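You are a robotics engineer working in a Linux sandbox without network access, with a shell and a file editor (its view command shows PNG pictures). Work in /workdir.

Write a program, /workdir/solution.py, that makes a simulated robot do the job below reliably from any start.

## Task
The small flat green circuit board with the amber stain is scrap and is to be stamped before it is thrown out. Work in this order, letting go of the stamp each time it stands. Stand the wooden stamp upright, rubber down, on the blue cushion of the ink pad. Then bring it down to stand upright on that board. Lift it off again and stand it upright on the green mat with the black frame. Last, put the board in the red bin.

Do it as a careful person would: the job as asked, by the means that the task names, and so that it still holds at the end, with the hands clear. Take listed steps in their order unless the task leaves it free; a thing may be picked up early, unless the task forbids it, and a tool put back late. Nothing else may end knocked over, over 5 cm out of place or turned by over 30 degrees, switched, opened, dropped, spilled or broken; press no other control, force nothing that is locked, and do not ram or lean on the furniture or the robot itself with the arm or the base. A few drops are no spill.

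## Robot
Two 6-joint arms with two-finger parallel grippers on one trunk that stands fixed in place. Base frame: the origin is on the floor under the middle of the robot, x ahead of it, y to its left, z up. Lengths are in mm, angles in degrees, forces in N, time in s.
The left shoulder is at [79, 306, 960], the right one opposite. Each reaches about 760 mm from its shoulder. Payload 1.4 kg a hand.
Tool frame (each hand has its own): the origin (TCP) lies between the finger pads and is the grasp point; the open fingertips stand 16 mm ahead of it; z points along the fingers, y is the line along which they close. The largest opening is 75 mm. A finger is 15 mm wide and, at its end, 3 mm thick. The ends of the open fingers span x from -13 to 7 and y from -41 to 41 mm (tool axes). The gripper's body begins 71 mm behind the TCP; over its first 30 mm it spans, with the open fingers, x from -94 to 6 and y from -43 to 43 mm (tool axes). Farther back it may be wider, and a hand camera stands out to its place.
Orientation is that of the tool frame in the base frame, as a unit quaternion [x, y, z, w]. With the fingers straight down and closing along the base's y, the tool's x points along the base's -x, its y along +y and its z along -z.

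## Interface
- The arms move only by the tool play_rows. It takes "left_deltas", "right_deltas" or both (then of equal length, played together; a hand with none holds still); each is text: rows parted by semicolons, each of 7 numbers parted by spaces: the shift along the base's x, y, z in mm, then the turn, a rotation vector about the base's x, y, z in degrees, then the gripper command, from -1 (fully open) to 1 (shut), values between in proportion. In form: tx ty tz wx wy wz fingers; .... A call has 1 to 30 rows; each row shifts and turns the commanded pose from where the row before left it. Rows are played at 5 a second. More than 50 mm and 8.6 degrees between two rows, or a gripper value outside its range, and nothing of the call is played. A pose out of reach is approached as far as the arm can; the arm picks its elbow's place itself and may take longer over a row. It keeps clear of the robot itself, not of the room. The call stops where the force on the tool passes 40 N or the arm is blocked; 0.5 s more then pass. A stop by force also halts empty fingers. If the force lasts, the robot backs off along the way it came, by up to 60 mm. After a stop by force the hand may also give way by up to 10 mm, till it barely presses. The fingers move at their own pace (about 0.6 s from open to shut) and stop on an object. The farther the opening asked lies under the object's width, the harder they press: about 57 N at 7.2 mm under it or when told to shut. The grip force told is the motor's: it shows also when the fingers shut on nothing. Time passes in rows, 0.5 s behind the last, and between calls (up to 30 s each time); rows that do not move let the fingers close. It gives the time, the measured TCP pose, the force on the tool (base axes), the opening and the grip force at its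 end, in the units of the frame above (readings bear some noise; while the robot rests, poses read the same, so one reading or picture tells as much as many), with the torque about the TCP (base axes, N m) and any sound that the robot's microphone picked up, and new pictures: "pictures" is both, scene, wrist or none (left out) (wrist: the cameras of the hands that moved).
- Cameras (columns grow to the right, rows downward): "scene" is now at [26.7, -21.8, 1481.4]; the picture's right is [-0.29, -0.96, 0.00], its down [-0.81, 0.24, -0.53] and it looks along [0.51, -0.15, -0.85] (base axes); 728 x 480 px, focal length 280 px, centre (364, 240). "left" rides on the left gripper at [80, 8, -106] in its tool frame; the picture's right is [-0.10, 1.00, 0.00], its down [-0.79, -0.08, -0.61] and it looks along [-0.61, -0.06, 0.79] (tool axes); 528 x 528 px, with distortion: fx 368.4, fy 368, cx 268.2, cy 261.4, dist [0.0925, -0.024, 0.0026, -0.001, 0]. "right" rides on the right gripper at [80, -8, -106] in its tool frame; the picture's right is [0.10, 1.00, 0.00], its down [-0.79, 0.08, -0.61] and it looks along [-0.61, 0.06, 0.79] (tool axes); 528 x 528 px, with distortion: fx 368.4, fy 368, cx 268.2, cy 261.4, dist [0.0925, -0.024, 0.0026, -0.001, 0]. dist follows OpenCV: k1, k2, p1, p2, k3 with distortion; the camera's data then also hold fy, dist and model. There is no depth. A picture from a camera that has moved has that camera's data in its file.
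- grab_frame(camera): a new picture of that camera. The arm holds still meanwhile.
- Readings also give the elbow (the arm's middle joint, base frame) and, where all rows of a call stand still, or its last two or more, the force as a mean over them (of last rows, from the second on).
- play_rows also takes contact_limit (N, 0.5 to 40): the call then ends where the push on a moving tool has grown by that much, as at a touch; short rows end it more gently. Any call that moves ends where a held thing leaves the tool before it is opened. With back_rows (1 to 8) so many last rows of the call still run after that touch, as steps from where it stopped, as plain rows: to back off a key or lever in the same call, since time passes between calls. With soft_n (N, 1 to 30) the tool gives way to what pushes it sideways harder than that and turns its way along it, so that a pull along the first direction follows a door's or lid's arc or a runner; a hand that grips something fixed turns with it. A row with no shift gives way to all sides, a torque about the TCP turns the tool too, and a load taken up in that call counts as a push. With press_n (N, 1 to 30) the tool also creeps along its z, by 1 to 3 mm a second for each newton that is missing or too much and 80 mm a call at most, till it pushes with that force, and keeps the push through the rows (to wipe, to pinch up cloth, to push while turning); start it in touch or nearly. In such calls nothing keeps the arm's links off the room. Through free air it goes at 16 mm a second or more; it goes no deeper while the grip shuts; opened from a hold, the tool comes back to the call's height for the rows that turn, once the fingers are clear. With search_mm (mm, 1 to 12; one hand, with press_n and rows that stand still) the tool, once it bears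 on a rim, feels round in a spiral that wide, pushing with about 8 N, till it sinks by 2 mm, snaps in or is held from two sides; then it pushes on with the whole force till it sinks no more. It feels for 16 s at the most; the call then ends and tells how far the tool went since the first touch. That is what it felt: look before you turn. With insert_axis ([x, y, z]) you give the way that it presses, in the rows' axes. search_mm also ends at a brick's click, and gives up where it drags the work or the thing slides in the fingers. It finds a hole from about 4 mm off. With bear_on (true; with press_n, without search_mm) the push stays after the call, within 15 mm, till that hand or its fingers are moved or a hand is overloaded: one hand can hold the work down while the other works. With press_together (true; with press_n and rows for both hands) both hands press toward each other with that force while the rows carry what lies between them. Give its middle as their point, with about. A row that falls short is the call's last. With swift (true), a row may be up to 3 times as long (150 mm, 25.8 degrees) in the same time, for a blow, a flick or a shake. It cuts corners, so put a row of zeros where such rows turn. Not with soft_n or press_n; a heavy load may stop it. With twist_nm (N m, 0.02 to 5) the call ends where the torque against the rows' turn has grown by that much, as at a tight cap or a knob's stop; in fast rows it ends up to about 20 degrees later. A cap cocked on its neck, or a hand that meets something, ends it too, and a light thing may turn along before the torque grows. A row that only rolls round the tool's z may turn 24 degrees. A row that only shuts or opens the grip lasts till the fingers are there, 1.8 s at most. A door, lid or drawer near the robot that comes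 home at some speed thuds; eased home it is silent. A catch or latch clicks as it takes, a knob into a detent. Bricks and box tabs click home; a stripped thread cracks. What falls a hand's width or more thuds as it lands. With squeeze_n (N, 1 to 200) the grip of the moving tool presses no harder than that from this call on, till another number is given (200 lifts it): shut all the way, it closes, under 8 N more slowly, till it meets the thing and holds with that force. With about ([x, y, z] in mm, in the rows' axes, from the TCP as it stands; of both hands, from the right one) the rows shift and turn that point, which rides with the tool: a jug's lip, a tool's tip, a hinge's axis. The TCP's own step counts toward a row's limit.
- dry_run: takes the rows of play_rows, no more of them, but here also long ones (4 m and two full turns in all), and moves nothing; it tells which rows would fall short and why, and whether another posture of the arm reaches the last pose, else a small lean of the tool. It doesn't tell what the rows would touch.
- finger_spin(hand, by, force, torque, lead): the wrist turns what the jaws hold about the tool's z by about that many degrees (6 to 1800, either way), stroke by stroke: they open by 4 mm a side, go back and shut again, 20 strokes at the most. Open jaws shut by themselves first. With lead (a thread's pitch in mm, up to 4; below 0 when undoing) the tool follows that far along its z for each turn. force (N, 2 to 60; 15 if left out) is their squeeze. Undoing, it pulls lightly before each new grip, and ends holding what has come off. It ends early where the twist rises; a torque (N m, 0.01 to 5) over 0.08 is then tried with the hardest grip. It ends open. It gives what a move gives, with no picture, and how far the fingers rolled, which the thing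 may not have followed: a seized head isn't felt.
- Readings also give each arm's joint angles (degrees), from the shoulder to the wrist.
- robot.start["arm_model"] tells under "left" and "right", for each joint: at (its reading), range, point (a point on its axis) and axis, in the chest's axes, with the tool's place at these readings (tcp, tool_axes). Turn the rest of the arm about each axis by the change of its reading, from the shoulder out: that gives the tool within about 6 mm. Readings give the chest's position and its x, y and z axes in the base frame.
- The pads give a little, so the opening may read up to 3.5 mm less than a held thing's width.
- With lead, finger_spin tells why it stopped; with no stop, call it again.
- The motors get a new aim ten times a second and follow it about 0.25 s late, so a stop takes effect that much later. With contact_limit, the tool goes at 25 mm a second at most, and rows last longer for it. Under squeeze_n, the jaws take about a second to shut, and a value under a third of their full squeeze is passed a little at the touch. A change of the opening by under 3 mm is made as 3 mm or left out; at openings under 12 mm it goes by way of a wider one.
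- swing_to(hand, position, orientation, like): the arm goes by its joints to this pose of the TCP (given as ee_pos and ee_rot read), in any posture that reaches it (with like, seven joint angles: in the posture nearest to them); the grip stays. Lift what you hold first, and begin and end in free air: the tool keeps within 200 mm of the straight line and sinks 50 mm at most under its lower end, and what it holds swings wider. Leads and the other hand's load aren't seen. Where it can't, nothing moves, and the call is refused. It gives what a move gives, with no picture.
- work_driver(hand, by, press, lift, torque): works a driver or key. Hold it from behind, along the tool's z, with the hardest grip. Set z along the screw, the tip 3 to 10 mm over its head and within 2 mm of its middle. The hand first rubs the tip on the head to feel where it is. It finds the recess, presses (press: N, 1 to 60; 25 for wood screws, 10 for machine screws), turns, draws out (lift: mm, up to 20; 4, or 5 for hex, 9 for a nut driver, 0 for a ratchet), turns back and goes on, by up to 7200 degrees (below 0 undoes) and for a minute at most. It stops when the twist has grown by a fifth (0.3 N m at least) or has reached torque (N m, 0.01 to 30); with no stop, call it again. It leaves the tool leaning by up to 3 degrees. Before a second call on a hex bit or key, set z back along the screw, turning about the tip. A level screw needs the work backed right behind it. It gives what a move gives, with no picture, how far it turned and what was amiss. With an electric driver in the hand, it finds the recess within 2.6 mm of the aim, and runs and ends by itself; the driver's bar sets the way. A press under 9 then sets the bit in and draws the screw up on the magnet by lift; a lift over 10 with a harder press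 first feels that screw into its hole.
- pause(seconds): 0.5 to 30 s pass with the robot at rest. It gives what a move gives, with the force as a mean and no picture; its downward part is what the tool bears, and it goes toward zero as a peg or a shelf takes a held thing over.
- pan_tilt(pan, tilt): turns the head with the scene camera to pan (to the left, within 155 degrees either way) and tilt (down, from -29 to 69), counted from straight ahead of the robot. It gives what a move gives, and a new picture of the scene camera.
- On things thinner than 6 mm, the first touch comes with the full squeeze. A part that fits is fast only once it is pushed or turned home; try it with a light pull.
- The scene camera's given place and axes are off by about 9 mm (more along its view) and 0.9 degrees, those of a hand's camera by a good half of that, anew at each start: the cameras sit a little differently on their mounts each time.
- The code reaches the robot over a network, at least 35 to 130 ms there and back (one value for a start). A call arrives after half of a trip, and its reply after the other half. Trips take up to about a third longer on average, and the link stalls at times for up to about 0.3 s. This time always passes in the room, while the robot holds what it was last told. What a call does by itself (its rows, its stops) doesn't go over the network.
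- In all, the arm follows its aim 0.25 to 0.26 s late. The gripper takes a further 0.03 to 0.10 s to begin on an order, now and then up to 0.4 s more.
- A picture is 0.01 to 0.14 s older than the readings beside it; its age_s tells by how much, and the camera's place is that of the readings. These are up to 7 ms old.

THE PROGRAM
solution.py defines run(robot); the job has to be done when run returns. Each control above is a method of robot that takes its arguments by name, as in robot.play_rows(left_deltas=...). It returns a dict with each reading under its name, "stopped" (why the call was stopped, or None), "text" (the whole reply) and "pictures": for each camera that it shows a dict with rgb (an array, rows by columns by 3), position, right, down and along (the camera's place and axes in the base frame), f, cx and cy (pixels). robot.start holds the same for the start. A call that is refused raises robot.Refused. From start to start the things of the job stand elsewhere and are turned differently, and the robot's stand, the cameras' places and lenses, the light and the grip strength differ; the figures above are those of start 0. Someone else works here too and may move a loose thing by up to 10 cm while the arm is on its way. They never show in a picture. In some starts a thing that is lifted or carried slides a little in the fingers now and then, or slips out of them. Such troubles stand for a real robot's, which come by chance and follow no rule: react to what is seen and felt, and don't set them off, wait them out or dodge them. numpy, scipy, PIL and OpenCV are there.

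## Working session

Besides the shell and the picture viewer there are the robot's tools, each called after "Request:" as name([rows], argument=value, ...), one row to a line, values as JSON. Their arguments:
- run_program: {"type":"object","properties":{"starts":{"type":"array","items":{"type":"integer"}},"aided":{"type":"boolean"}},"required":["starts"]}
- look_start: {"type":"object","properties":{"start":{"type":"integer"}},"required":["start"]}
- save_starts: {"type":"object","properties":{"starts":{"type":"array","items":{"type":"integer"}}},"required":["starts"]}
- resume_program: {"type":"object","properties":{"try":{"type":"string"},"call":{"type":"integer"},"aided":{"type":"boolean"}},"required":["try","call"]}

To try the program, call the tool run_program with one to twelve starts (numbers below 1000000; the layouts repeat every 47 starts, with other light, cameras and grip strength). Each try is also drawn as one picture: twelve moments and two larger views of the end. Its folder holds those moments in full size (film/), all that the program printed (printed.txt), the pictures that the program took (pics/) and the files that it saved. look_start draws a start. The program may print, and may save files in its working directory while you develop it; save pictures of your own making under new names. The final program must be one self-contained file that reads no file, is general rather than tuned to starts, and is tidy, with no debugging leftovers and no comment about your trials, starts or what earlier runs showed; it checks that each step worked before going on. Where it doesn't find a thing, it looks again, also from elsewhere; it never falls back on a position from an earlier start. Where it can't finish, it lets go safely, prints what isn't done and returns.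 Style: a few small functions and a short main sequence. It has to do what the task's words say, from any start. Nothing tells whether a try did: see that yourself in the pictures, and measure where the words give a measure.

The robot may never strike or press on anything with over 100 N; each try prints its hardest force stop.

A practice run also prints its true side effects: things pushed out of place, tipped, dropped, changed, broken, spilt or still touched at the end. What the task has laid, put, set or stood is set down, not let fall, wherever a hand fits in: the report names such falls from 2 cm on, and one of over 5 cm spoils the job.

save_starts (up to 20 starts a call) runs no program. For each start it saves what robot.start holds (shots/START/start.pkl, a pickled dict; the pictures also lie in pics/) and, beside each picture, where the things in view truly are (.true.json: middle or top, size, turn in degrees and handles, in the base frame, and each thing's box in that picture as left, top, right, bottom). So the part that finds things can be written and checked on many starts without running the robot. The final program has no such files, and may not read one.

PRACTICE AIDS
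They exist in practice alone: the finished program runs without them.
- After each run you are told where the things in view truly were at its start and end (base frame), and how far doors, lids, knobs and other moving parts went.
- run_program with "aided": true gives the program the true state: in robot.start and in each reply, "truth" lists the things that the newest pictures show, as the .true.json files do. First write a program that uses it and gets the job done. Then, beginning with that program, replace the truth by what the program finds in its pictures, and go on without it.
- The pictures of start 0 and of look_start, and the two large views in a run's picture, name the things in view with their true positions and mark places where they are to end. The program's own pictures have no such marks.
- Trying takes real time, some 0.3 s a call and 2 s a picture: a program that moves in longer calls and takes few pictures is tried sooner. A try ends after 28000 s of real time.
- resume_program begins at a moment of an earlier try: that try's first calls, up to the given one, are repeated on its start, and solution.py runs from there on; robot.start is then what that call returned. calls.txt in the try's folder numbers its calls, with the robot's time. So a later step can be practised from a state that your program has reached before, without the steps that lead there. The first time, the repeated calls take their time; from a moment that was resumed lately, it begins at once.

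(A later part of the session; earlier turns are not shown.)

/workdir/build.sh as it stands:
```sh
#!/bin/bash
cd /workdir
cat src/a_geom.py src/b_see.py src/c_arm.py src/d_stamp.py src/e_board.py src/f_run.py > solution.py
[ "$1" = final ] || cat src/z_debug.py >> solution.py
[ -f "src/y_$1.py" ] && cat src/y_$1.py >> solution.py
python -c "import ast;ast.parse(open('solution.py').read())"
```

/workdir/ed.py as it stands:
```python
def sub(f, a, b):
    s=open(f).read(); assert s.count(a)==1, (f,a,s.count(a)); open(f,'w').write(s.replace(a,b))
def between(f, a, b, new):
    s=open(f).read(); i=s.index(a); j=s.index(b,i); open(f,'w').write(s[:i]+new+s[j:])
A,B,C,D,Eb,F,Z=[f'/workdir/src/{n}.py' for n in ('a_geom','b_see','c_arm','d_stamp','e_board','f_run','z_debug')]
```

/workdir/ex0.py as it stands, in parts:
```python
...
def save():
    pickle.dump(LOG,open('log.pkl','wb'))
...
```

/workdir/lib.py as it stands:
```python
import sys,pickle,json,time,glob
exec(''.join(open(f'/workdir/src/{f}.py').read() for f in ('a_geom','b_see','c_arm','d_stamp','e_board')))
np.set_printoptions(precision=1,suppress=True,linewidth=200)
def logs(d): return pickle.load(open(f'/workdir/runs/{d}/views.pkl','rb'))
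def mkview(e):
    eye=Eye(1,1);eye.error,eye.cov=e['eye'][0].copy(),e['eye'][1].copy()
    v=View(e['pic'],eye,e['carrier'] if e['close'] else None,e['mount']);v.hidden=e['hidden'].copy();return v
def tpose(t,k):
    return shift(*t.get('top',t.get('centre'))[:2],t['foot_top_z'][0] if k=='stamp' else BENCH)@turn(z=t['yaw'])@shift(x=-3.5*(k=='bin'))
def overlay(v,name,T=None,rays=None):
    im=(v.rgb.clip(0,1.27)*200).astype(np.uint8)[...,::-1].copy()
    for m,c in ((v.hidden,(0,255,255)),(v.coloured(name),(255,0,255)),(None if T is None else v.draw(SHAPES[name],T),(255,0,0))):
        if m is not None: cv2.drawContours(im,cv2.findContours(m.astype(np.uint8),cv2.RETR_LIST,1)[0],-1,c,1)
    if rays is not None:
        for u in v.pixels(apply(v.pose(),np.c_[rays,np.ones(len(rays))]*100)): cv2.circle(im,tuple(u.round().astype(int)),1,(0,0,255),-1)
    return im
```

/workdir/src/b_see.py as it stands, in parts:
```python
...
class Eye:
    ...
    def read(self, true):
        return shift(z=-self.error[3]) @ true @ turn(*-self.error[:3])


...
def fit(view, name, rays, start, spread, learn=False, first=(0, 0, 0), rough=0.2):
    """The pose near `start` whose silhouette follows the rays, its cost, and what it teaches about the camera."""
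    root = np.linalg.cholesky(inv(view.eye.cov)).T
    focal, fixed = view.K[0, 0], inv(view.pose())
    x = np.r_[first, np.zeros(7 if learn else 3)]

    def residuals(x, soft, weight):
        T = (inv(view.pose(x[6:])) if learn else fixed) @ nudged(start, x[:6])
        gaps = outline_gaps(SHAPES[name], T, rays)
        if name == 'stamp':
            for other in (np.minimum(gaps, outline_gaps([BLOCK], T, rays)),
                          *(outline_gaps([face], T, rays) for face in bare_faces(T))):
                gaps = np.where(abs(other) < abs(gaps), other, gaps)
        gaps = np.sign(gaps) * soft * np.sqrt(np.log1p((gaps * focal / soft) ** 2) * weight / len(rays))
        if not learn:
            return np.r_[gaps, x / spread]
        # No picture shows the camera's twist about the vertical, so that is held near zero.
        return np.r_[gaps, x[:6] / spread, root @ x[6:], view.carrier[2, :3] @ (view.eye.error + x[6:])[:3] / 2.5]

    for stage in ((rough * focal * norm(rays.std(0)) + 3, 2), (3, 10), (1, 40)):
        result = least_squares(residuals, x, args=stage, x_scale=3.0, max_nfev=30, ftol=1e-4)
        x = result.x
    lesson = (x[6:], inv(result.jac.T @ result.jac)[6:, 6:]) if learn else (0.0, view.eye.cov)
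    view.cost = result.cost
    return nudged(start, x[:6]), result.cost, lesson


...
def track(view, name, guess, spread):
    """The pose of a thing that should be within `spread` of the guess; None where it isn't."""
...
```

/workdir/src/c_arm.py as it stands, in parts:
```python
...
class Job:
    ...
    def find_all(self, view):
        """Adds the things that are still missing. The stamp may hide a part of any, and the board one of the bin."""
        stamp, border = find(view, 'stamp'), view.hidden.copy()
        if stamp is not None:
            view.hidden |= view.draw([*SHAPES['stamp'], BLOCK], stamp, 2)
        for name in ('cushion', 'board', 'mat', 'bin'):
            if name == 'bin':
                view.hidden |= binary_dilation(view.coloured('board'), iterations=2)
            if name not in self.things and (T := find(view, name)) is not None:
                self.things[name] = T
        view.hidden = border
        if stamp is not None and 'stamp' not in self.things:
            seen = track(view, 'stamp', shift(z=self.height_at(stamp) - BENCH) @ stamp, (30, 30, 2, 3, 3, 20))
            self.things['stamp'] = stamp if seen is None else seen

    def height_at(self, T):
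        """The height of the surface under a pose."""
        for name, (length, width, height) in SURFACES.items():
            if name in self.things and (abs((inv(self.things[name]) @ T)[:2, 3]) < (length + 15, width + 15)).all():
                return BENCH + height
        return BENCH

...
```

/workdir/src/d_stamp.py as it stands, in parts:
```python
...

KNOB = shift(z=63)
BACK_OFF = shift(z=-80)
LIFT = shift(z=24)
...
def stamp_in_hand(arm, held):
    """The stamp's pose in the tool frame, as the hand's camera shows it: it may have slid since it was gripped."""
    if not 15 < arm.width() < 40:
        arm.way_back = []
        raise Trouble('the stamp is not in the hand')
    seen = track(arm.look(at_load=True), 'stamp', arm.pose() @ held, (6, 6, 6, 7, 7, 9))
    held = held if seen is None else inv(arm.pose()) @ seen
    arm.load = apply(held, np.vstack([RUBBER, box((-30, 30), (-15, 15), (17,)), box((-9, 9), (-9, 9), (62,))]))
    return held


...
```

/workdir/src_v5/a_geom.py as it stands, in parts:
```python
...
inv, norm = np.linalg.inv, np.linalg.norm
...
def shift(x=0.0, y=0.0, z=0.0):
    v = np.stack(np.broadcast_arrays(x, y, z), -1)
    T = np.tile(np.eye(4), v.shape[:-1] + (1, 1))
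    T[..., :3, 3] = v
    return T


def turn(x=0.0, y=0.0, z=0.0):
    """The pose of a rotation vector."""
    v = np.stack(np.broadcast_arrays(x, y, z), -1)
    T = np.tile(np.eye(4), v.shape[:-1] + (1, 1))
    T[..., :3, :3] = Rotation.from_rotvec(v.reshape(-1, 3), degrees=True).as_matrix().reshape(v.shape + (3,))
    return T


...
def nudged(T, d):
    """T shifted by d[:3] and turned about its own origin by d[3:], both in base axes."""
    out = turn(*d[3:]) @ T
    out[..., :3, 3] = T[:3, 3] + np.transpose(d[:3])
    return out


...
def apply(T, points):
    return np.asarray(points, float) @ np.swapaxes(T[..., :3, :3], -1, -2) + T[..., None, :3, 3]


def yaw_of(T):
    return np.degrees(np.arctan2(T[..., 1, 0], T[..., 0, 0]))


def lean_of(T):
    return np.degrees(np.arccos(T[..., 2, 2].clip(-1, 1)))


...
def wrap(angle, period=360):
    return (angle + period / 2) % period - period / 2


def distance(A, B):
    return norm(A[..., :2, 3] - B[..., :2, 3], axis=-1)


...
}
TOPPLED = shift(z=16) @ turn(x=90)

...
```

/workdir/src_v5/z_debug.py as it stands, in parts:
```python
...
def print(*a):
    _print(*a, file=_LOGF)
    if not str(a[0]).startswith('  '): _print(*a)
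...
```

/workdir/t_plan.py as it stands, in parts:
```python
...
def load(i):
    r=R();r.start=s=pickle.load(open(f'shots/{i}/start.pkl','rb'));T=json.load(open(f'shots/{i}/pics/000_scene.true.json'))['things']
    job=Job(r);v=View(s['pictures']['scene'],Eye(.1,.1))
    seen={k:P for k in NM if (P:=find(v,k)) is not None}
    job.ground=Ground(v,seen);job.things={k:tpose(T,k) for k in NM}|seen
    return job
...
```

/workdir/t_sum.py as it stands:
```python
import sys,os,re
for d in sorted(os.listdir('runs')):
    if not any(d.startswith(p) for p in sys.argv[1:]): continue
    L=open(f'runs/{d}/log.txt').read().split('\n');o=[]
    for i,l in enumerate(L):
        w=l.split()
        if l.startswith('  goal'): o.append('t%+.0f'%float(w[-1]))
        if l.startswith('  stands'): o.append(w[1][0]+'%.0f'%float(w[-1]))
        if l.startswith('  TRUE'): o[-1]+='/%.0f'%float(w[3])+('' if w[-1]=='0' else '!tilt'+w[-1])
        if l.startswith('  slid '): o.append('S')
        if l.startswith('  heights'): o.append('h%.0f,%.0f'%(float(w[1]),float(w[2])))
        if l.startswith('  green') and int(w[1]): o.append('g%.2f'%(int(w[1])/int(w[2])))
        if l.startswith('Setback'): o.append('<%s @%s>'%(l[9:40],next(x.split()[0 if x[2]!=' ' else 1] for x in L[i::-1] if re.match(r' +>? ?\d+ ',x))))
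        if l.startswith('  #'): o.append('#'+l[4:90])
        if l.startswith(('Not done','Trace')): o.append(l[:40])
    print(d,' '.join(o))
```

```bash
cd /workdir && cat > t_ih2.py <<'E'
from lib import *
import lib
R=[];sp=eval(sys.argv[2])
for d in sorted(glob.glob('runs/02[3-5]*')+glob.glob('runs/03[234]*'))[int(sys.argv[1])::2]:
    try: L=[e for e in logs(d[5:]) if e['name']=='stamp' and e['close'] and e['kind']=='track']
    except Exception: continue
    for p,e in zip(L,L[1:]):
        t=e['truth']['stamp']
        if e['args'][1][0]!=30 and p['args'][1][0]==30 and p['T'] is not None and t['tilt']<6:
            v=mkview(e);T=track(v,'stamp',e['args'][0],sp)
            if T is None: print(d,e['n'],'None');continue
            c=lambda T,t:np.r_[apply(T,[[0,0,39]])[0]-t['centre'],wrap(yaw_of(T)-t['yaw'],180),lean_of(T)-t['tilt']]
            R.append(np.r_[c(T,t)-c(p['T'],p['truth']['stamp'])*(1,1,1,1,0),c(e['args'][0],t)-c(p['T'],p['truth']['stamp'])*(1,1,1,1,0)])
np.save(f'/tmp/ih{sys.argv[1]}.npy',R)
E
cat > t_ih2.sh <<'E'
python3 t_ih2.py 0 "$1" & python3 t_ih2.py 1 "$1"; wait
python3 -c "
import numpy as np;np.set_printoptions(precision=1,suppress=True,linewidth=200)
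R=abs(np.vstack([np.load(f'/tmp/ih{i}.npy') for i in (0,1)]));print(len(R));print(np.percentile(R,(50,90,97,100),axis=0))"
E
sh t_ih2.sh "(6,6,6,7,7,9)"
python3 - <<'E'
from ed import *
sub(B,"""    x = np.r_[first, np.zeros(7 if learn else 3)]
""","""    x = np.r_[first, np.zeros(7 if learn else 3)]
    pivot = KNOB if name == 'stamp' else np.eye(4)

    def pose(x):
        return nudged(start @ pivot, x[:6]) @ inv(pivot)
""")
sub(B,"@ nudged(start, x[:6])","@ pose(x)")
sub(B,"return nudged(start, x[:6]), result.cost","return pose(x), result.cost")
sub(D,"KNOB = shift(z=63)\n","")
sub(A,"TOPPLED = ","KNOB = shift(z=63)\nTOPPLED = ")
E
sh t_ih2.sh "(4,4,4,7,7,9)"; sh t_ih2.sh "(2.5,2.5,2.5,7,7,9)"
```

```text
120
[[ 0.6  0.4  0.7  0.4  1.2  0.7  0.8  0.9  0.1  1.1]
 [ 2.2  1.5  1.6  1.2  3.8  1.6  2.2  2.2  0.9  3.3]
 [ 3.8  2.1  2.5  1.8  6.3  2.3  2.7  3.2  1.1  5.3]
 [ 6.5  4.3  5.2  4.2  9.9  3.1  4.1  4.4  1.6 10.1]]
120
[[ 0.6  0.4  0.7  0.4  1.1  0.7  0.8  0.9  0.1  1.1]
 [ 1.8  1.4  1.3  1.3  3.8  1.6  2.2  2.2  0.9  3.3]
 [ 2.5  1.8  1.9  1.9  6.5  2.3  2.7  3.2  1.1  5.3]
 [ 4.   3.1  5.7  2.7  9.9  3.1  4.1  4.4  1.6 10.1]]
120
[[ 0.5  0.4  0.7  0.4  1.   0.7  0.8  0.9  0.1  1.1]
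 [ 1.7  1.3  1.3  1.3  3.8  1.6  2.2  2.2  0.9  3.3]
 [ 2.1  1.9  1.9  1.9  5.5  2.3  2.7  3.2  1.1  5.3]
 [ 2.6  2.3  4.2  2.4  9.9  3.1  4.1  4.4  1.6 10.1]]
```

```bash
cd /workdir && cat > t_head.py <<'E'
from lib import *
R=[]
up=lambda T:shift(*T[:3,3])@turn(z=yaw_of(T))
for d in sorted(glob.glob('runs/025*')+glob.glob('runs/03[234]*'))[int(sys.argv[1])::2]:
    L=[e for e in logs(d[5:]) if not e['close']];last=0
    for e in L:
        if e['name']=='stamp' and e['kind']=='track' and e['n']>last+1 and e['truth']['stamp']['tilt']==0:
            last=e['n'];t=e['truth']['stamp'];z=t['foot_top_z'][0]
            on={899:'cushion',890:'board',889:'board'}.get(z)
            ref=[x for x in L if x['n']==e['n'] and x['name']==on and x['T'] is not None]
            if not ref or distance(ref[0]['T'],tpose(t,'stamp'))>60: continue
            off=(ref[0]['T']-tpose(e['truth'][on],on))[:2,3];row=[z]
            for g,sp in ((e['args'][0],(30,30,2,3,3,20)),(up(e['args'][0]),(30,30,2,.5,.5,20)),(shift(*e['args'][0][:2,3],z)@turn(z=yaw_of(e['args'][0])),(30,30,.5,.5,.5,20))):
                T=track(mkview(e),'stamp',g,sp)
                row+=[np.nan]*4 if T is None else [*(T[:2,3]-off-t['centre'][:2]),wrap(yaw_of(T)-t['yaw'],180),lean_of(T)]
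            R.append(row)
np.save(f'/tmp/ih{sys.argv[1]}.npy',R)
E
python3 t_head.py 0 & python3 t_head.py 1; wait; python3 -c "
import numpy as np;np.set_printoptions(precision=1,suppress=True,linewidth=200)
R=np.vstack([np.load(f'/tmp/ih{i}.npy') for i in (0,1)])
for r in (R[R[:,0]>895],R[R[:,0]<895]):print(len(r),np.isnan(r).sum(0));print(np.nanmean(r,0));print(np.nanpercentile(abs(r),(50,90,100),axis=0))"
```

```text
30 [0 0 0 0 0 0 0 0 0 0 0 0 0]
[899.    2.3   0.6   0.7   1.8   1.7   0.3   0.5   0.1   1.    0.2   0.3   0.1]
[[899.    1.3   0.8   0.9   1.8   1.3   0.6   1.1   0.1   0.8   0.5   1.    0.1]
 [899.    5.8   1.4   3.4   2.9   5.4   1.2   6.7   0.2   4.9   0.9   3.4   0.2]
 [899.    7.6   2.8   8.8   3.7   6.9   2.6   8.6   0.2   5.2   2.3   8.6   0.2]]
35 [0 0 0 0 0 0 0 0 0 0 0 0 0]
[890.    2.2   0.6  -1.4   3.3   0.6   0.3  -1.3   0.1  -0.7   0.5  -1.6   0.2]
[[890.    2.3   0.9   1.1   2.4   0.7   0.6   1.6   0.1   1.3   0.6   1.1   0.2]
 [890.    5.2   3.8   6.5   7.6   2.7   1.7   3.1   0.2   2.9   1.7   3.9   0.2]
 [890.    5.6   4.    9.9   8.2   4.    3.8  16.9   0.3   5.8   3.5  14.5   0.3]]
```

```bash
cd /workdir && python3 - <<'E'
from ed import *
between(C,"        if stamp is not None and 'stamp' not in self.things:","    def height_at","""        if stamp is not None and 'stamp' not in self.things:
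            if lean_of(stamp) < 15:
                upright = shift(*stamp[:2, 3], self.height_at(stamp)) @ turn(z=yaw_of(stamp))
                seen = track(view, 'stamp', upright, (30, 30, 1, 0.5, 0.5, 20))
                stamp = upright if seen is None else seen
            self.things['stamp'] = stamp

""")
sub(D,"(6, 6, 6, 7, 7, 9)","(3.5, 3.5, 3.5, 7, 7, 9)")
E
cat t_lie3.py | head -30; python3 t_lie3.py 2>&1 | tail -5
```

```text
from lib import *
import os
from multiprocessing import Pool
from t_lie2 import true_pose
def one(d):
    out=[];seen=set()
    for e in logs(d):
        t=e['truth']['stamp']
        if e['name']=='stamp' and e['kind']=='find' and t:
            key=(tuple(np.round(np.array(t['centre'])/5)),tuple(np.round(e['carrier'][:3,2],1)))
            if key in seen: continue
            seen.add(key); v=mkview(e); T=find(v,'stamp',*e['args']); tp=true_pose(t)
            r=None if T is None else (distance(T@KNOB,tp@KNOB).round(),np.degrees(np.arccos(np.clip(T[:3,2]@tp[:3,2],-1,1))).round())
            if T is None or r[0]>45 or r[1]>10 or t['tilt']>30 or v.last<.65: print(d[2:],e['n'],'hand'*e['close'],t['tilt'],round(v.last,2),r)
            out.append(1)
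    return len(out)
if __name__=='__main__':
    ds=[d for d in sorted(os.listdir('runs')) if d.startswith(tuple(sys.argv[1:])) and os.path.exists(f'runs/{d}/views.pkl')]
    print(sum(Pool(2).map(one,ds)))
0
```

```bash
cd /workdir && time python3 t_lie3.py 026 027 028 029 030 031 032 033 034 2>&1 | tail -70 | sed 's/np.float64//g' | paste - - ; ./build.sh
```

```text
7_start39 39  89 0.71 ((12.0), (3.0))	7_start40 43  89 0.69 ((11.0), (0.0))
7_start40 88  86 0.75 ((10.0), (3.0))	7_start41 39  89 0.68 ((10.0), (1.0))
7_start41 40  89 0.68 ((11.0), (1.0))	7_start41 41  89 0.68 ((9.0), (1.0))
7_start41 42  89 0.69 ((11.0), (1.0))	7_start41 43  89 0.66 ((9.0), (2.0))
7_start41 46 hand 89 0.39 None	3_start92 140  84 0.65 ((11.0), (4.0))
7_start43 42  89 0.65 ((6.0), (3.0))	7_start43 43  89 0.64 ((8.0), (3.0))
7_start43 44  89 0.48 None	7_start43 45  89 0.66 ((5.0), (3.0))
7_start43 46  89 0.59 ((6.0), (8.0))	7_start43 49 hand 89 0 None
8_start39 39  89 0.3 None	8_start39 40  89 0 None
8_start39 41  89 0 None	8_start39 42  89 0.39 None
8_start39 43  89 0.37 None	8_start39 46 hand 89 0 None
8_start39 54 hand 89 0.16 None	8_start41 39  89 0.07 None
8_start41 40  89 0 None	8_start41 41  89 0 None
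8_start41 42  89 0.2 None	8_start41 43  89 0 None
8_start41 46 hand 89 0 None	8_start43 42  89 0.67 ((6.0), (2.0))
8_start43 67  89 0.67 ((7.0), (3.0))	8_start43 79  89 0.6 ((4.0), (10.0))
8_start43 89  89 0.66 ((5.0), (1.0))	9_start41 4  89 0.68 ((29.0), (1.0))
9_start41 26  89 0.68 ((9.0), (2.0))	9_start41 80  89 0.68 ((6.0), (3.0))
9_start41 108  89 0.21 None	9_start41 109  89 0 None
9_start41 110  89 0 None	9_start41 111  89 0.19 None
9_start41 112  89 0 None	9_start41 115 hand 89 0 None
9_start41 123 hand 89 0.09 None	0_start39 4  89 0.71 ((20.0), (3.0))
0_start39 70  89 0.74 ((12.0), (0.0))	0_start39 109  89 0.75 ((12.0), (0.0))
0_start39 142  89 0.79 ((11.0), (1.0))	0_start39 181  89 0.79 ((12.0), (2.0))
154	
real	1m44.504s
user	3m22.584s
sys	0m1.749s
```

```bash
cd /workdir && python3 - <<'E'
from lib import *
for d,n in (('028_start39',39),('028_start41',39),('029_start41',108),('027_start41',46),('027_start43',44)):
    e=[e for e in logs(d) if e['n']==n and e['name']=='stamp'][0];print(d,e['truth']['stamp']['centre'],e['truth']['stamp']['foot_top_z'])
E
cat src/y_drop.py src/y_lie.py
```

```text
028_start39 [271.0, 1154.0, 16.0] [-1.0, 32.0]
028_start41 [466.0, 346.0, 16.0] [-1.0, 32.0]
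029_start41 [-29.0, 769.0, 16.0] [-1.0, 32.0]
027_start41 [460.0, 311.0, 901.0] [884.0, 917.0]
027_start43 [464.0, 158.0, 901.0] [884.0, 917.0]


# ======================================================================== DROP TEST
_ss = set_stamp
def set_stamp(job, arm, name, held):
    if not DBG.get('dropped'):
        DBG['dropped'] = True
        rng = np.random.default_rng(int(abs(job.robot.start['left_ee_pos'][0]) * 10) + DROP_SEED)
        for _ in range(200):
            a = rng.uniform(0, 2 * np.pi)
            goal = nudged(arm.pose(), np.r_[0, 0, 35, 50 * np.cos(a), 50 * np.sin(a), 0])
            if arm.ease(goal) > 3 and job.ground.clearance(goal, HAND) > 10: break
        arm.move(shift(z=35) @ arm.pose()); arm.move(goal)
        arm.play([arm.command] * 4, [OPEN] * 4)
        job.robot.pause(seconds=1)
        arm.play([arm.command] * 4, [0] * 4)
        held = stamp_in_hand(arm, held)
    _ss(job, arm, name, held)
def _run(robot):
    job = Job(robot)
    attempt(job, Job.align)
    print('ok', attempt(job, stand_stamp, 'cushion'))
DROP_SEED = 0


# ======================================================================== RESUME TEST
def _run(robot):
    robot.start = dict(robot.start); robot.start['pictures'] = {n: robot.grab_frame(camera=n)['pictures'][n] for n in ('left', 'right')}
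    job = Job(robot)
    job.ground = Ground(job.head_view(), {})
    attempt(job, Job.align)
    print('ok', attempt(job, stand_stamp, 'cushion'))
```

Request:
run_program(starts=[100,101,102,104,105,106,107,108], aided=true)

```text
start 100: the program ran to its end; ended at 290 s after 197 calls; force stops 0; side effects: none; picture: runs/035_start100/film.png
truly, at the start (base frame, mm): rubber stamp middle [527.0, 335.0, 924.0], turned -23.0 degrees; ink pad top [543.0, 113.0, 899.0], turned 90.0 degrees; freshly soldered board middle [431.0, -64.0, 887.0], turned 39.0 degrees; cleaning jig middle [690.0, -100.0, 889.0], turned -90.0 degrees; red reject bin top [463.0, -267.0, 888.0], turned 118.0 degrees; red reject bin middle [462.0, -266.0, 907.0], turned 118.0 degrees; route card middle [620.0, 350.0, 886.0], turned -90.0 degrees; ink pad middle [507.0, 113.0, 893.0], turned 90.0 degrees; hexagon socket middle [655.0, -431.0, 916.0], turned to 0.0 degrees (shut 0.0, open 360.0); grey screw dish middle [660.0, -330.0, 892.0], turned -90.0 degrees; driver spindle middle [655.0, -455.0, 916.0], slid to -0.0 (shut 0.0, open 8.0); antistatic brush middle [640.0, 194.0, 902.0], turned -80.0 degrees; amber standoff driver middle [673.0, -570.0, 913.0], turned -180.0 degrees
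truly, at the end (base frame, mm): rubber stamp middle [696.0, -105.0, 927.0], turned -120.0 degrees; ink pad top [543.0, 113.0, 899.0], turned 90.0 degrees; freshly soldered board middle [464.0, -275.0, 924.0], turned -62.0 degrees; cleaning jig middle [690.0, -100.0, 889.0], turned -90.0 degrees; red reject bin middle [460.0, -278.0, 907.0], turned 117.0 degrees
truly, parts that move: hexagon socket turns from 0 (shut) to 360 (open) degrees: 0 at the start, 0 to 0 on the way, 0 at the end; driver spindle slides from 0 (shut) to 8 (open) mm: -0 at the start, -0 to -0 on the way, -0 at the end; feed rate dial turns from -45 (shut) to 45 (open) degrees: -45 at the start, -45 to -45 on the way, -45 at the end; conveyor main switch turns from -45 (shut) to 45 (open) degrees: 45 at the start, 45 to 45 on the way, 45 at the end; red stop button slides from 0 (shut) to 4 (open) mm: -0 at the start, -0 to -0 on the way, -0 at the end; green send button slides from 0 (shut) to 4 (open) mm: -0 at the start, -0 to -0 on the way, -0 at the end; blue return button slides from 0 (shut) to 4 (open) mm: -0 at the start, -0 to -0 on the way, -0 at the end; bowl feeder switch turns from -12 (shut) to 12 (open) degrees: -12 at the start, -12 to -12 on the way, -12 at the end
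Done.
end t 289.8 calls 197 cpu 33

start 101: the program ran to its end; ended at 314 s after 193 calls; force stops 0; side effects: none; picture: runs/035_start101/film.png
truly, at the start (base frame, mm): rubber stamp middle [497.0, 525.0, 924.0], turned -111.0 degrees; ink pad top [408.0, 240.0, 899.0], turned -34.0 degrees; freshly soldered board middle [436.0, 84.0, 887.0], turned -89.0 degrees; cleaning jig middle [690.0, 100.0, 889.0], turned -90.0 degrees; red reject bin top [508.0, -198.0, 888.0], turned -132.0 degrees; red reject bin middle [507.0, -199.0, 907.0], turned -132.0 degrees; route card middle [620.0, 550.0, 886.0], turned -90.0 degrees; amber standoff driver middle [673.0, -370.0, 913.0], turned -180.0 degrees; ink pad middle [428.0, 270.0, 893.0], turned -34.0 degrees; driver spindle middle [655.0, -255.0, 916.0], slid to -0.0 (shut 0.0, open 8.0); hexagon socket middle [655.0, -231.0, 916.0], turned to 0.0 degrees (shut 0.0, open 360.0); antistatic brush middle [593.0, 330.0, 902.0], turned -80.0 degrees; grey screw dish middle [660.0, -130.0, 892.0], turned -90.0 degrees
truly, at the end (base frame, mm): rubber stamp middle [695.0, 96.0, 927.0], turned 91.0 degrees; ink pad top [408.0, 240.0, 899.0], turned -34.0 degrees; freshly soldered board middle [517.0, -191.0, 924.0], turned -133.0 degrees; cleaning jig middle [690.0, 100.0, 889.0], turned -90.0 degrees; ink pad middle [428.0, 270.0, 893.0], turned -34.0 degrees
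truly, parts that move: driver spindle slides from 0 (shut) to 8 (open) mm: -0 at the start, -0 to -0 on the way, -0 at the end; hexagon socket turns from 0 (shut) to 360 (open) degrees: 0 at the start, 0 to 0 on the way, 0 at the end; conveyor main switch turns from -45 (shut) to 45 (open) degrees: 45 at the start, 45 to 45 on the way, 45 at the end; green send button slides from 0 (shut) to 4 (open) mm: -0 at the start, -0 to -0 on the way, -0 at the end; red stop button slides from 0 (shut) to 4 (open) mm: -0 at the start, -0 to -0 on the way, -0 at the end; blue return button slides from 0 (shut) to 4 (open) mm: -0 at the start, -0 to -0 on the way, -0 at the end; bowl feeder switch turns from -12 (shut) to 12 (open) degrees: -12 at the start, -12 to -12 on the way, -12 at the end; feed rate dial turns from -45 (shut) to 45 (open) degrees: -45 at the start, -45 to -45 on the way, -45 at the end
Done.
end t 314.4 calls 193 cpu 40

start 102: the program ran to its end; ended at 304 s after 210 calls; force stops 0; side effects: none; picture: runs/035_start102/film.png
truly, at the start (base frame, mm): rubber stamp middle [416.0, 226.0, 924.0], turned 169.0 degrees; ink pad top [434.0, 3.0, 899.0], turned -4.0 degrees; freshly soldered board middle [510.0, -221.0, 887.0], turned 82.0 degrees; cleaning jig middle [740.0, -250.0, 889.0], turned -90.0 degrees; red reject bin middle [482.0, -441.0, 907.0], turned 54.0 degrees; ink pad middle [436.0, 39.0, 893.0], turned -4.0 degrees; route card middle [670.0, 200.0, 886.0], turned -90.0 degrees; grey screw dish middle [710.0, -480.0, 892.0], turned -90.0 degrees
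truly, at the end (base frame, mm): rubber stamp middle [740.0, -248.0, 927.0], turned 94.0 degrees; ink pad top [434.0, 3.0, 899.0], turned -4.0 degrees; freshly soldered board middle [476.0, -448.0, 924.0], turned 52.0 degrees; cleaning jig middle [740.0, -250.0, 889.0], turned -90.0 degrees; red reject bin top [484.0, -442.0, 888.0], turned 53.0 degrees; red reject bin middle [485.0, -441.0, 907.0], turned 53.0 degrees
truly, parts that move: hexagon socket turns from 0 (shut) to 360 (open) degrees: 0 at the start, 0 to 0 on the way, 0 at the end; driver spindle slides from 0 (shut) to 8 (open) mm: -0 at the start, -0 to -0 on the way, -0 at the end; feed rate dial turns from -45 (shut) to 45 (open) degrees: -45 at the start, -45 to -45 on the way, -45 at the end; bowl feeder switch turns from -12 (shut) to 12 (open) degrees: -12 at the start, -12 to -12 on the way, -12 at the end
Done.
end t 303.9 calls 210 cpu 32

start 104: the program ran to its end; ended at 314 s after 203 calls; force stops 0; side effects: none; picture: runs/035_start104/film.png
truly, at the start (base frame, mm): rubber stamp middle [469.0, 357.0, 924.0], turned 63.0 degrees; ink pad top [507.0, 169.0, 899.0], turned -4.0 degrees; freshly soldered board middle [478.0, -90.0, 887.0], turned -140.0 degrees; cleaning jig middle [690.0, -100.0, 889.0], turned -90.0 degrees; red reject bin middle [476.0, -476.0, 907.0], turned 99.0 degrees; ink pad middle [510.0, 205.0, 893.0], turned -4.0 degrees; route card middle [620.0, 350.0, 886.0], turned -90.0 degrees; hexagon socket middle [655.0, -431.0, 916.0], turned to 0.0 degrees (shut 0.0, open 360.0); grey screw dish middle [660.0, -330.0, 892.0], turned -90.0 degrees; driver spindle middle [655.0, -455.0, 916.0], slid to -0.0 (shut 0.0, open 8.0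); amber standoff driver middle [673.0, -570.0, 913.0], turned -180.0 degrees
truly, at the end (base frame, mm): rubber stamp middle [693.0, -96.0, 927.0], turned 90.0 degrees; ink pad top [507.0, 169.0, 899.0], turned -4.0 degrees; freshly soldered board middle [470.0, -473.0, 924.0], turned 101.0 degrees; cleaning jig middle [690.0, -100.0, 889.0], turned -90.0 degrees; red reject bin top [468.0, -477.0, 888.0], turned 101.0 degrees; red reject bin middle [468.0, -476.0, 907.0], turned 101.0 degrees
truly, parts that move: hexagon socket turns from 0 (shut) to 360 (open) degrees: 0 at the start, 0 to 0 on the way, 0 at the end; driver spindle slides from 0 (shut) to 8 (open) mm: -0 at the start, -0 to -0 on the way, -0 at the end; conveyor main switch turns from -45 (shut) to 45 (open) degrees: 45 at the start, 45 to 45 on the way, 45 at the end; bowl feeder switch turns from -12 (shut) to 12 (open) degrees: -12 at the start, -12 to -12 on the way, -12 at the end; feed rate dial turns from -45 (shut) to 45 (open) degrees: -45 at the start, -45 to -45 on the way, -45 at the end; green send button slides from 0 (shut) to 4 (open) mm: -0 at the start, -0 to -0 on the way, -0 at the end; red stop button slides from 0 (shut) to 4 (open) mm: -0 at the start, -0 to -0 on the way, -0 at the end; blue return button slides from 0 (shut) to 4 (open) mm: -0 at the start, -0 to -0 on the way, -0 at the end
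Done.
end t 314.4 calls 203 cpu 36

start 105: the program ran to its end; ended at 283 s after 184 calls; force stops 0; side effects: none; picture: runs/035_start105/film.png
truly, at the start (base frame, mm): rubber stamp middle [525.0, 286.0, 924.0], turned 76.0 degrees; ink pad top [427.0, 138.0, 899.0], turned -81.0 degrees; freshly soldered board middle [393.0, -14.0, 887.0], turned -157.0 degrees; cleaning jig middle [690.0, -50.0, 889.0], turned -90.0 degrees; red reject bin top [506.0, -305.0, 888.0], turned 177.0 degrees; red reject bin middle [505.0, -305.0, 907.0], turned 177.0 degrees; ink pad middle [463.0, 143.0, 893.0], turned -81.0 degrees; route card middle [620.0, 400.0, 886.0], turned -90.0 degrees; hexagon socket middle [655.0, -381.0, 916.0], turned to 0.0 degrees (shut 0.0, open 360.0); driver spindle middle [655.0, -405.0, 916.0], slid to -0.0 (shut 0.0, open 8.0); grey screw dish middle [660.0, -280.0, 892.0], turned -90.0 degrees; amber standoff driver middle [673.0, -520.0, 913.0], turned -180.0 degrees; antistatic brush middle [640.0, 151.0, 902.0], turned -80.0 degrees
truly, at the end (base frame, mm): rubber stamp middle [686.0, -52.0, 927.0], turned 65.0 degrees; ink pad top [427.0, 137.0, 899.0], turned -81.0 degrees; freshly soldered board middle [500.0, -312.0, 925.0], turned -178.0 degrees; cleaning jig middle [690.0, -50.0, 889.0], turned -90.0 degrees; red reject bin middle [503.0, -315.0, 907.0], turned -177.0 degrees
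truly, parts that move: hexagon socket turns from 0 (shut) to 360 (open) degrees: 0 at the start, 0 to 0 on the way, 0 at the end; driver spindle slides from 0 (shut) to 8 (open) mm: -0 at the start, -0 to -0 on the way, -0 at the end; conveyor main switch turns from -45 (shut) to 45 (open) degrees: 45 at the start, 45 to 45 on the way, 45 at the end; green send button slides from 0 (shut) to 4 (open) mm: -0 at the start, -0 to -0 on the way, -0 at the end; red stop button slides from 0 (shut) to 4 (open) mm: -0 at the start, -0 to -0 on the way, -0 at the end; bowl feeder switch turns from -12 (shut) to 12 (open) degrees: -12 at the start, -12 to -12 on the way, -12 at the end; feed rate dial turns from -45 (shut) to 45 (open) degrees: -45 at the start, -45 to -45 on the way, -45 at the end; blue return button slides from 0 (shut) to 4 (open) mm: -0 at the start, -0 to -0 on the way, -0 at the end
Done.
end t 282.8 calls 184 cpu 34

start 106: the program ran to its end; ended at 305 s after 211 calls; force stops 0; side effects: none; picture: runs/035_start106/film.png
truly, at the start (base frame, mm): rubber stamp middle [513.0, 281.0, 924.0], turned -86.0 degrees; ink pad top [429.0, 139.0, 899.0], turned 76.0 degrees; freshly soldered board middle [521.0, -96.0, 887.0], turned 5.0 degrees; cleaning jig middle [690.0, -100.0, 889.0], turned -90.0 degrees; red reject bin top [420.0, -294.0, 888.0], turned -25.0 degrees; red reject bin middle [421.0, -295.0, 907.0], turned -25.0 degrees; ink pad middle [394.0, 148.0, 893.0], turned 76.0 degrees; route card middle [620.0, 350.0, 886.0], turned -90.0 degrees; hexagon socket middle [655.0, -431.0, 916.0], turned to 0.0 degrees (shut 0.0, open 360.0); grey screw dish middle [660.0, -330.0, 892.0], turned -90.0 degrees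; driver spindle middle [655.0, -455.0, 916.0], slid to -0.0 (shut 0.0, open 8.0); antistatic brush middle [640.0, 163.0, 902.0], turned -80.0 degrees; amber standoff driver middle [673.0, -570.0, 913.0], turned -180.0 degrees
truly, at the end (base frame, mm): rubber stamp middle [681.0, -114.0, 927.0], turned -131.0 degrees; ink pad top [429.0, 139.0, 899.0], turned 76.0 degrees; freshly soldered board middle [400.0, -295.0, 924.0], turned -25.0 degrees; cleaning jig middle [690.0, -100.0, 889.0], turned -90.0 degrees; red reject bin middle [418.0, -305.0, 907.0], turned -25.0 degrees
truly, parts that move: hexagon socket turns from 0 (shut) to 360 (open) degrees: 0 at the start, 0 to 0 on the way, 0 at the end; driver spindle slides from 0 (shut) to 8 (open) mm: -0 at the start, -0 to -0 on the way, -0 at the end; conveyor main switch turns from -45 (shut) to 45 (open) degrees: 45 at the start, 45 to 45 on the way, 45 at the end; green send button slides from 0 (shut) to 4 (open) mm: -0 at the start, -0 to -0 on the way, -0 at the end; red stop button slides from 0 (shut) to 4 (open) mm: -0 at the start, -0 to -0 on the way, -0 at the end; blue return button slides from 0 (shut) to 4 (open) mm: -0 at the start, -0 to -0 on the way, -0 at the end; bowl feeder switch turns from -12 (shut) to 12 (open) degrees: -12 at the start, -12 to -12 on the way, -12 at the end; feed rate dial turns from -45 (shut) to 45 (open) degrees: -45 at the start, -45 to -45 on the way, -45 at the end
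Done.
end t 304.8 calls 211 cpu 42

start 107: the program ran to its end; ended at 353 s after 251 calls; force stops 0; side effects: none; picture: runs/035_start107/film.png
truly, at the start (base frame, mm): rubber stamp middle [550.0, 251.0, 924.0], turned 93.0 degrees; ink pad top [500.0, 1.0, 899.0], turned 16.0 degrees; freshly soldered board middle [525.0, -162.0, 887.0], turned -76.0 degrees; cleaning jig middle [690.0, -100.0, 889.0], turned -90.0 degrees; red reject bin top [507.0, -406.0, 888.0], turned -78.0 degrees; red reject bin middle [507.0, -407.0, 907.0], turned -78.0 degrees; route card middle [620.0, 350.0, 886.0], turned -90.0 degrees; hexagon socket middle [655.0, -431.0, 916.0], turned to 0.0 degrees (shut 0.0, open 360.0); grey screw dish middle [660.0, -330.0, 892.0], turned -90.0 degrees; driver spindle middle [655.0, -455.0, 916.0], slid to -0.0 (shut 0.0, open 8.0); ink pad middle [490.0, 36.0, 893.0], turned 16.0 degrees; amber standoff driver middle [673.0, -570.0, 913.0], turned -180.0 degrees; antistatic brush middle [640.0, 88.0, 902.0], turned -80.0 degrees
truly, at the end (base frame, mm): rubber stamp middle [703.0, -93.0, 927.0], turned -77.0 degrees; ink pad top [500.0, 1.0, 899.0], turned 16.0 degrees; freshly soldered board middle [515.0, -389.0, 924.0], turned -77.0 degrees; cleaning jig middle [690.0, -100.0, 889.0], turned -90.0 degrees; red reject bin middle [521.0, -407.0, 907.0], turned -77.0 degrees
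truly, parts that move: hexagon socket turns from 0 (shut) to 360 (open) degrees: 0 at the start, 0 to 0 on the way, 0 at the end; driver spindle slides from 0 (shut) to 8 (open) mm: -0 at the start, -0 to -0 on the way, -0 at the end; feed rate dial turns from -45 (shut) to 45 (open) degrees: -45 at the start, -45 to -45 on the way, -45 at the end; conveyor main switch turns from -45 (shut) to 45 (open) degrees: 45 at the start, 45 to 45 on the way, 45 at the end; green send button slides from 0 (shut) to 4 (open) mm: -0 at the start, -0 to -0 on the way, -0 at the end; red stop button slides from 0 (shut) to 4 (open) mm: -0 at the start, -0 to -0 on the way, -0 at the end; blue return button slides from 0 (shut) to 4 (open) mm: -0 at the start, -0 to -0 on the way, -0 at the end; bowl feeder switch turns from -12 (shut) to 12 (open) degrees: -12 at the start, -12 to -12 on the way, -12 at the end
Done.
end t 352.5 calls 251 cpu 37

start 108: the program ran to its end; ended at 309 s after 202 calls; force stops 0; side effects: none; picture: runs/035_start108/film.png
truly, at the start (base frame, mm): rubber stamp middle [550.0, 256.0, 924.0], turned 97.0 degrees; ink pad top [369.0, 123.0, 899.0], turned -4.0 degrees; freshly soldered board middle [398.0, 8.0, 887.0], turned -177.0 degrees; cleaning jig middle [690.0, -100.0, 889.0], turned -90.0 degrees; red reject bin top [418.0, -198.0, 888.0], turned -21.0 degrees; red reject bin middle [419.0, -199.0, 907.0], turned -21.0 degrees; ink pad middle [371.0, 159.0, 893.0], turned -4.0 degrees; route card middle [620.0, 350.0, 886.0], turned -90.0 degrees; hexagon socket middle [655.0, -431.0, 916.0], turned to 0.0 degrees (shut 0.0, open 360.0); grey screw dish middle [660.0, -330.0, 892.0], turned -90.0 degrees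; driver spindle middle [655.0, -455.0, 916.0], slid to -0.0 (shut 0.0, open 8.0); antistatic brush middle [640.0, 220.0, 902.0], turned -80.0 degrees; amber standoff driver middle [673.0, -570.0, 913.0], turned -180.0 degrees
truly, at the end (base frame, mm): rubber stamp middle [692.0, -101.0, 927.0], turned 1.0 degrees; ink pad top [369.0, 123.0, 899.0], turned -3.0 degrees; freshly soldered board middle [404.0, -197.0, 924.0], turned 160.0 degrees; cleaning jig middle [690.0, -100.0, 889.0], turned -90.0 degrees; red reject bin top [417.0, -203.0, 888.0], turned -20.0 degrees; red reject bin middle [418.0, -203.0, 907.0], turned -20.0 degrees
truly, parts that move: hexagon socket turns from 0 (shut) to 360 (open) degrees: 0 at the start, 0 to 0 on the way, 0 at the end; driver spindle slides from 0 (shut) to 8 (open) mm: -0 at the start, -0 to -0 on the way, -0 at the end; conveyor main switch turns from -45 (shut) to 45 (open) degrees: 45 at the start, 45 to 45 on the way, 45 at the end; green send button slides from 0 (shut) to 4 (open) mm: -0 at the start, -0 to -0 on the way, -0 at the end; red stop button slides from 0 (shut) to 4 (open) mm: -0 at the start, -0 to -0 on the way, -0 at the end; feed rate dial turns from -45 (shut) to 45 (open) degrees: -45 at the start, -45 to -45 on the way, -45 at the end; blue return button slides from 0 (shut) to 4 (open) mm: -0 at the start, -0 to -0 on the way, -0 at the end; bowl feeder switch turns from -12 (shut) to 12 (open) degrees: -12 at the start, -12 to -12 on the way, -12 at the end
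Done.
end t 309.0 calls 202 cpu 34
```

```bash
cd /workdir && python3 t_sum.py 035; python3 - <<'E'
import glob,re,numpy as np
R=[];Bd=[]
for f in glob.glob('runs/03[2345]*/log.txt'):
    L=open(f).read().split('\n')
    e=[float(l.split()[-1]) for l in L if l.startswith('  edge') and l.split()[-1]!='None']
    if not e: continue
    edge=min((316,366,416),key=lambda x:abs(x-e[0]))
    for l in L:
        m=re.match(r'   > (\d+) follow travel approach \[(.*?)\].* w ([\d.]+)',l)
        if m:
            p=np.array(m[2].split(),float);w=float(m[3])
            if 20<w<40: R.append((p[0]-edge,p[2]-885-63))
            if w<8: Bd.append((p[0]-edge,p[2]-885))
for r in (R,Bd): print(len(r));print(np.percentile(r,(0,5,10,25,50,75,90,100),axis=0).round().T)
E
```

```text
035_start100 t+1 c7/7 t+1 b28/28 t-9 m20/18 S h-2,1 g0.54 m19/18
035_start101 t+1 c15/15 t+0 b33/32 t-1 m35/31 S h-5,-4 g0.54 m34/31
035_start102 t+2 c15/15 t-1 b35/34 t-8 m33/35 S S h-9,-9 g0.33 m33/35
035_start104 t+5 c13/8 t+0 b34/31 t+2 m31/34 S S h-0,2 g0.49 m31/34
035_start105 t+2 c14/16 t-0 b32/32 t-6 m19/22 S h-4,-0 g0.46 m19/22
035_start106 t+1 c14/15 t-1 b31/33 t-14 m10/12 S S h-4,-5 g0.61 m5/12
035_start107 t+1 c10/13 t-1 b31/34 t-11 m15/18 S S S h2,1 g0.41 m15/18
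035_start108 t+0 c10/11 t-1 b32/33 t-11 m20/20 S h-6,-3 g0.68 m20/20
118
[[-53. -20.  16.  55. 104. 123. 173. 229.]
 [ 25.  32.  34.  40.  50.  63.  83. 103.]]
61
[[-33.  -4.   1.  28.  70.  93. 118. 194.]
 [128. 134. 135. 142. 151. 167. 184. 194.]]
```

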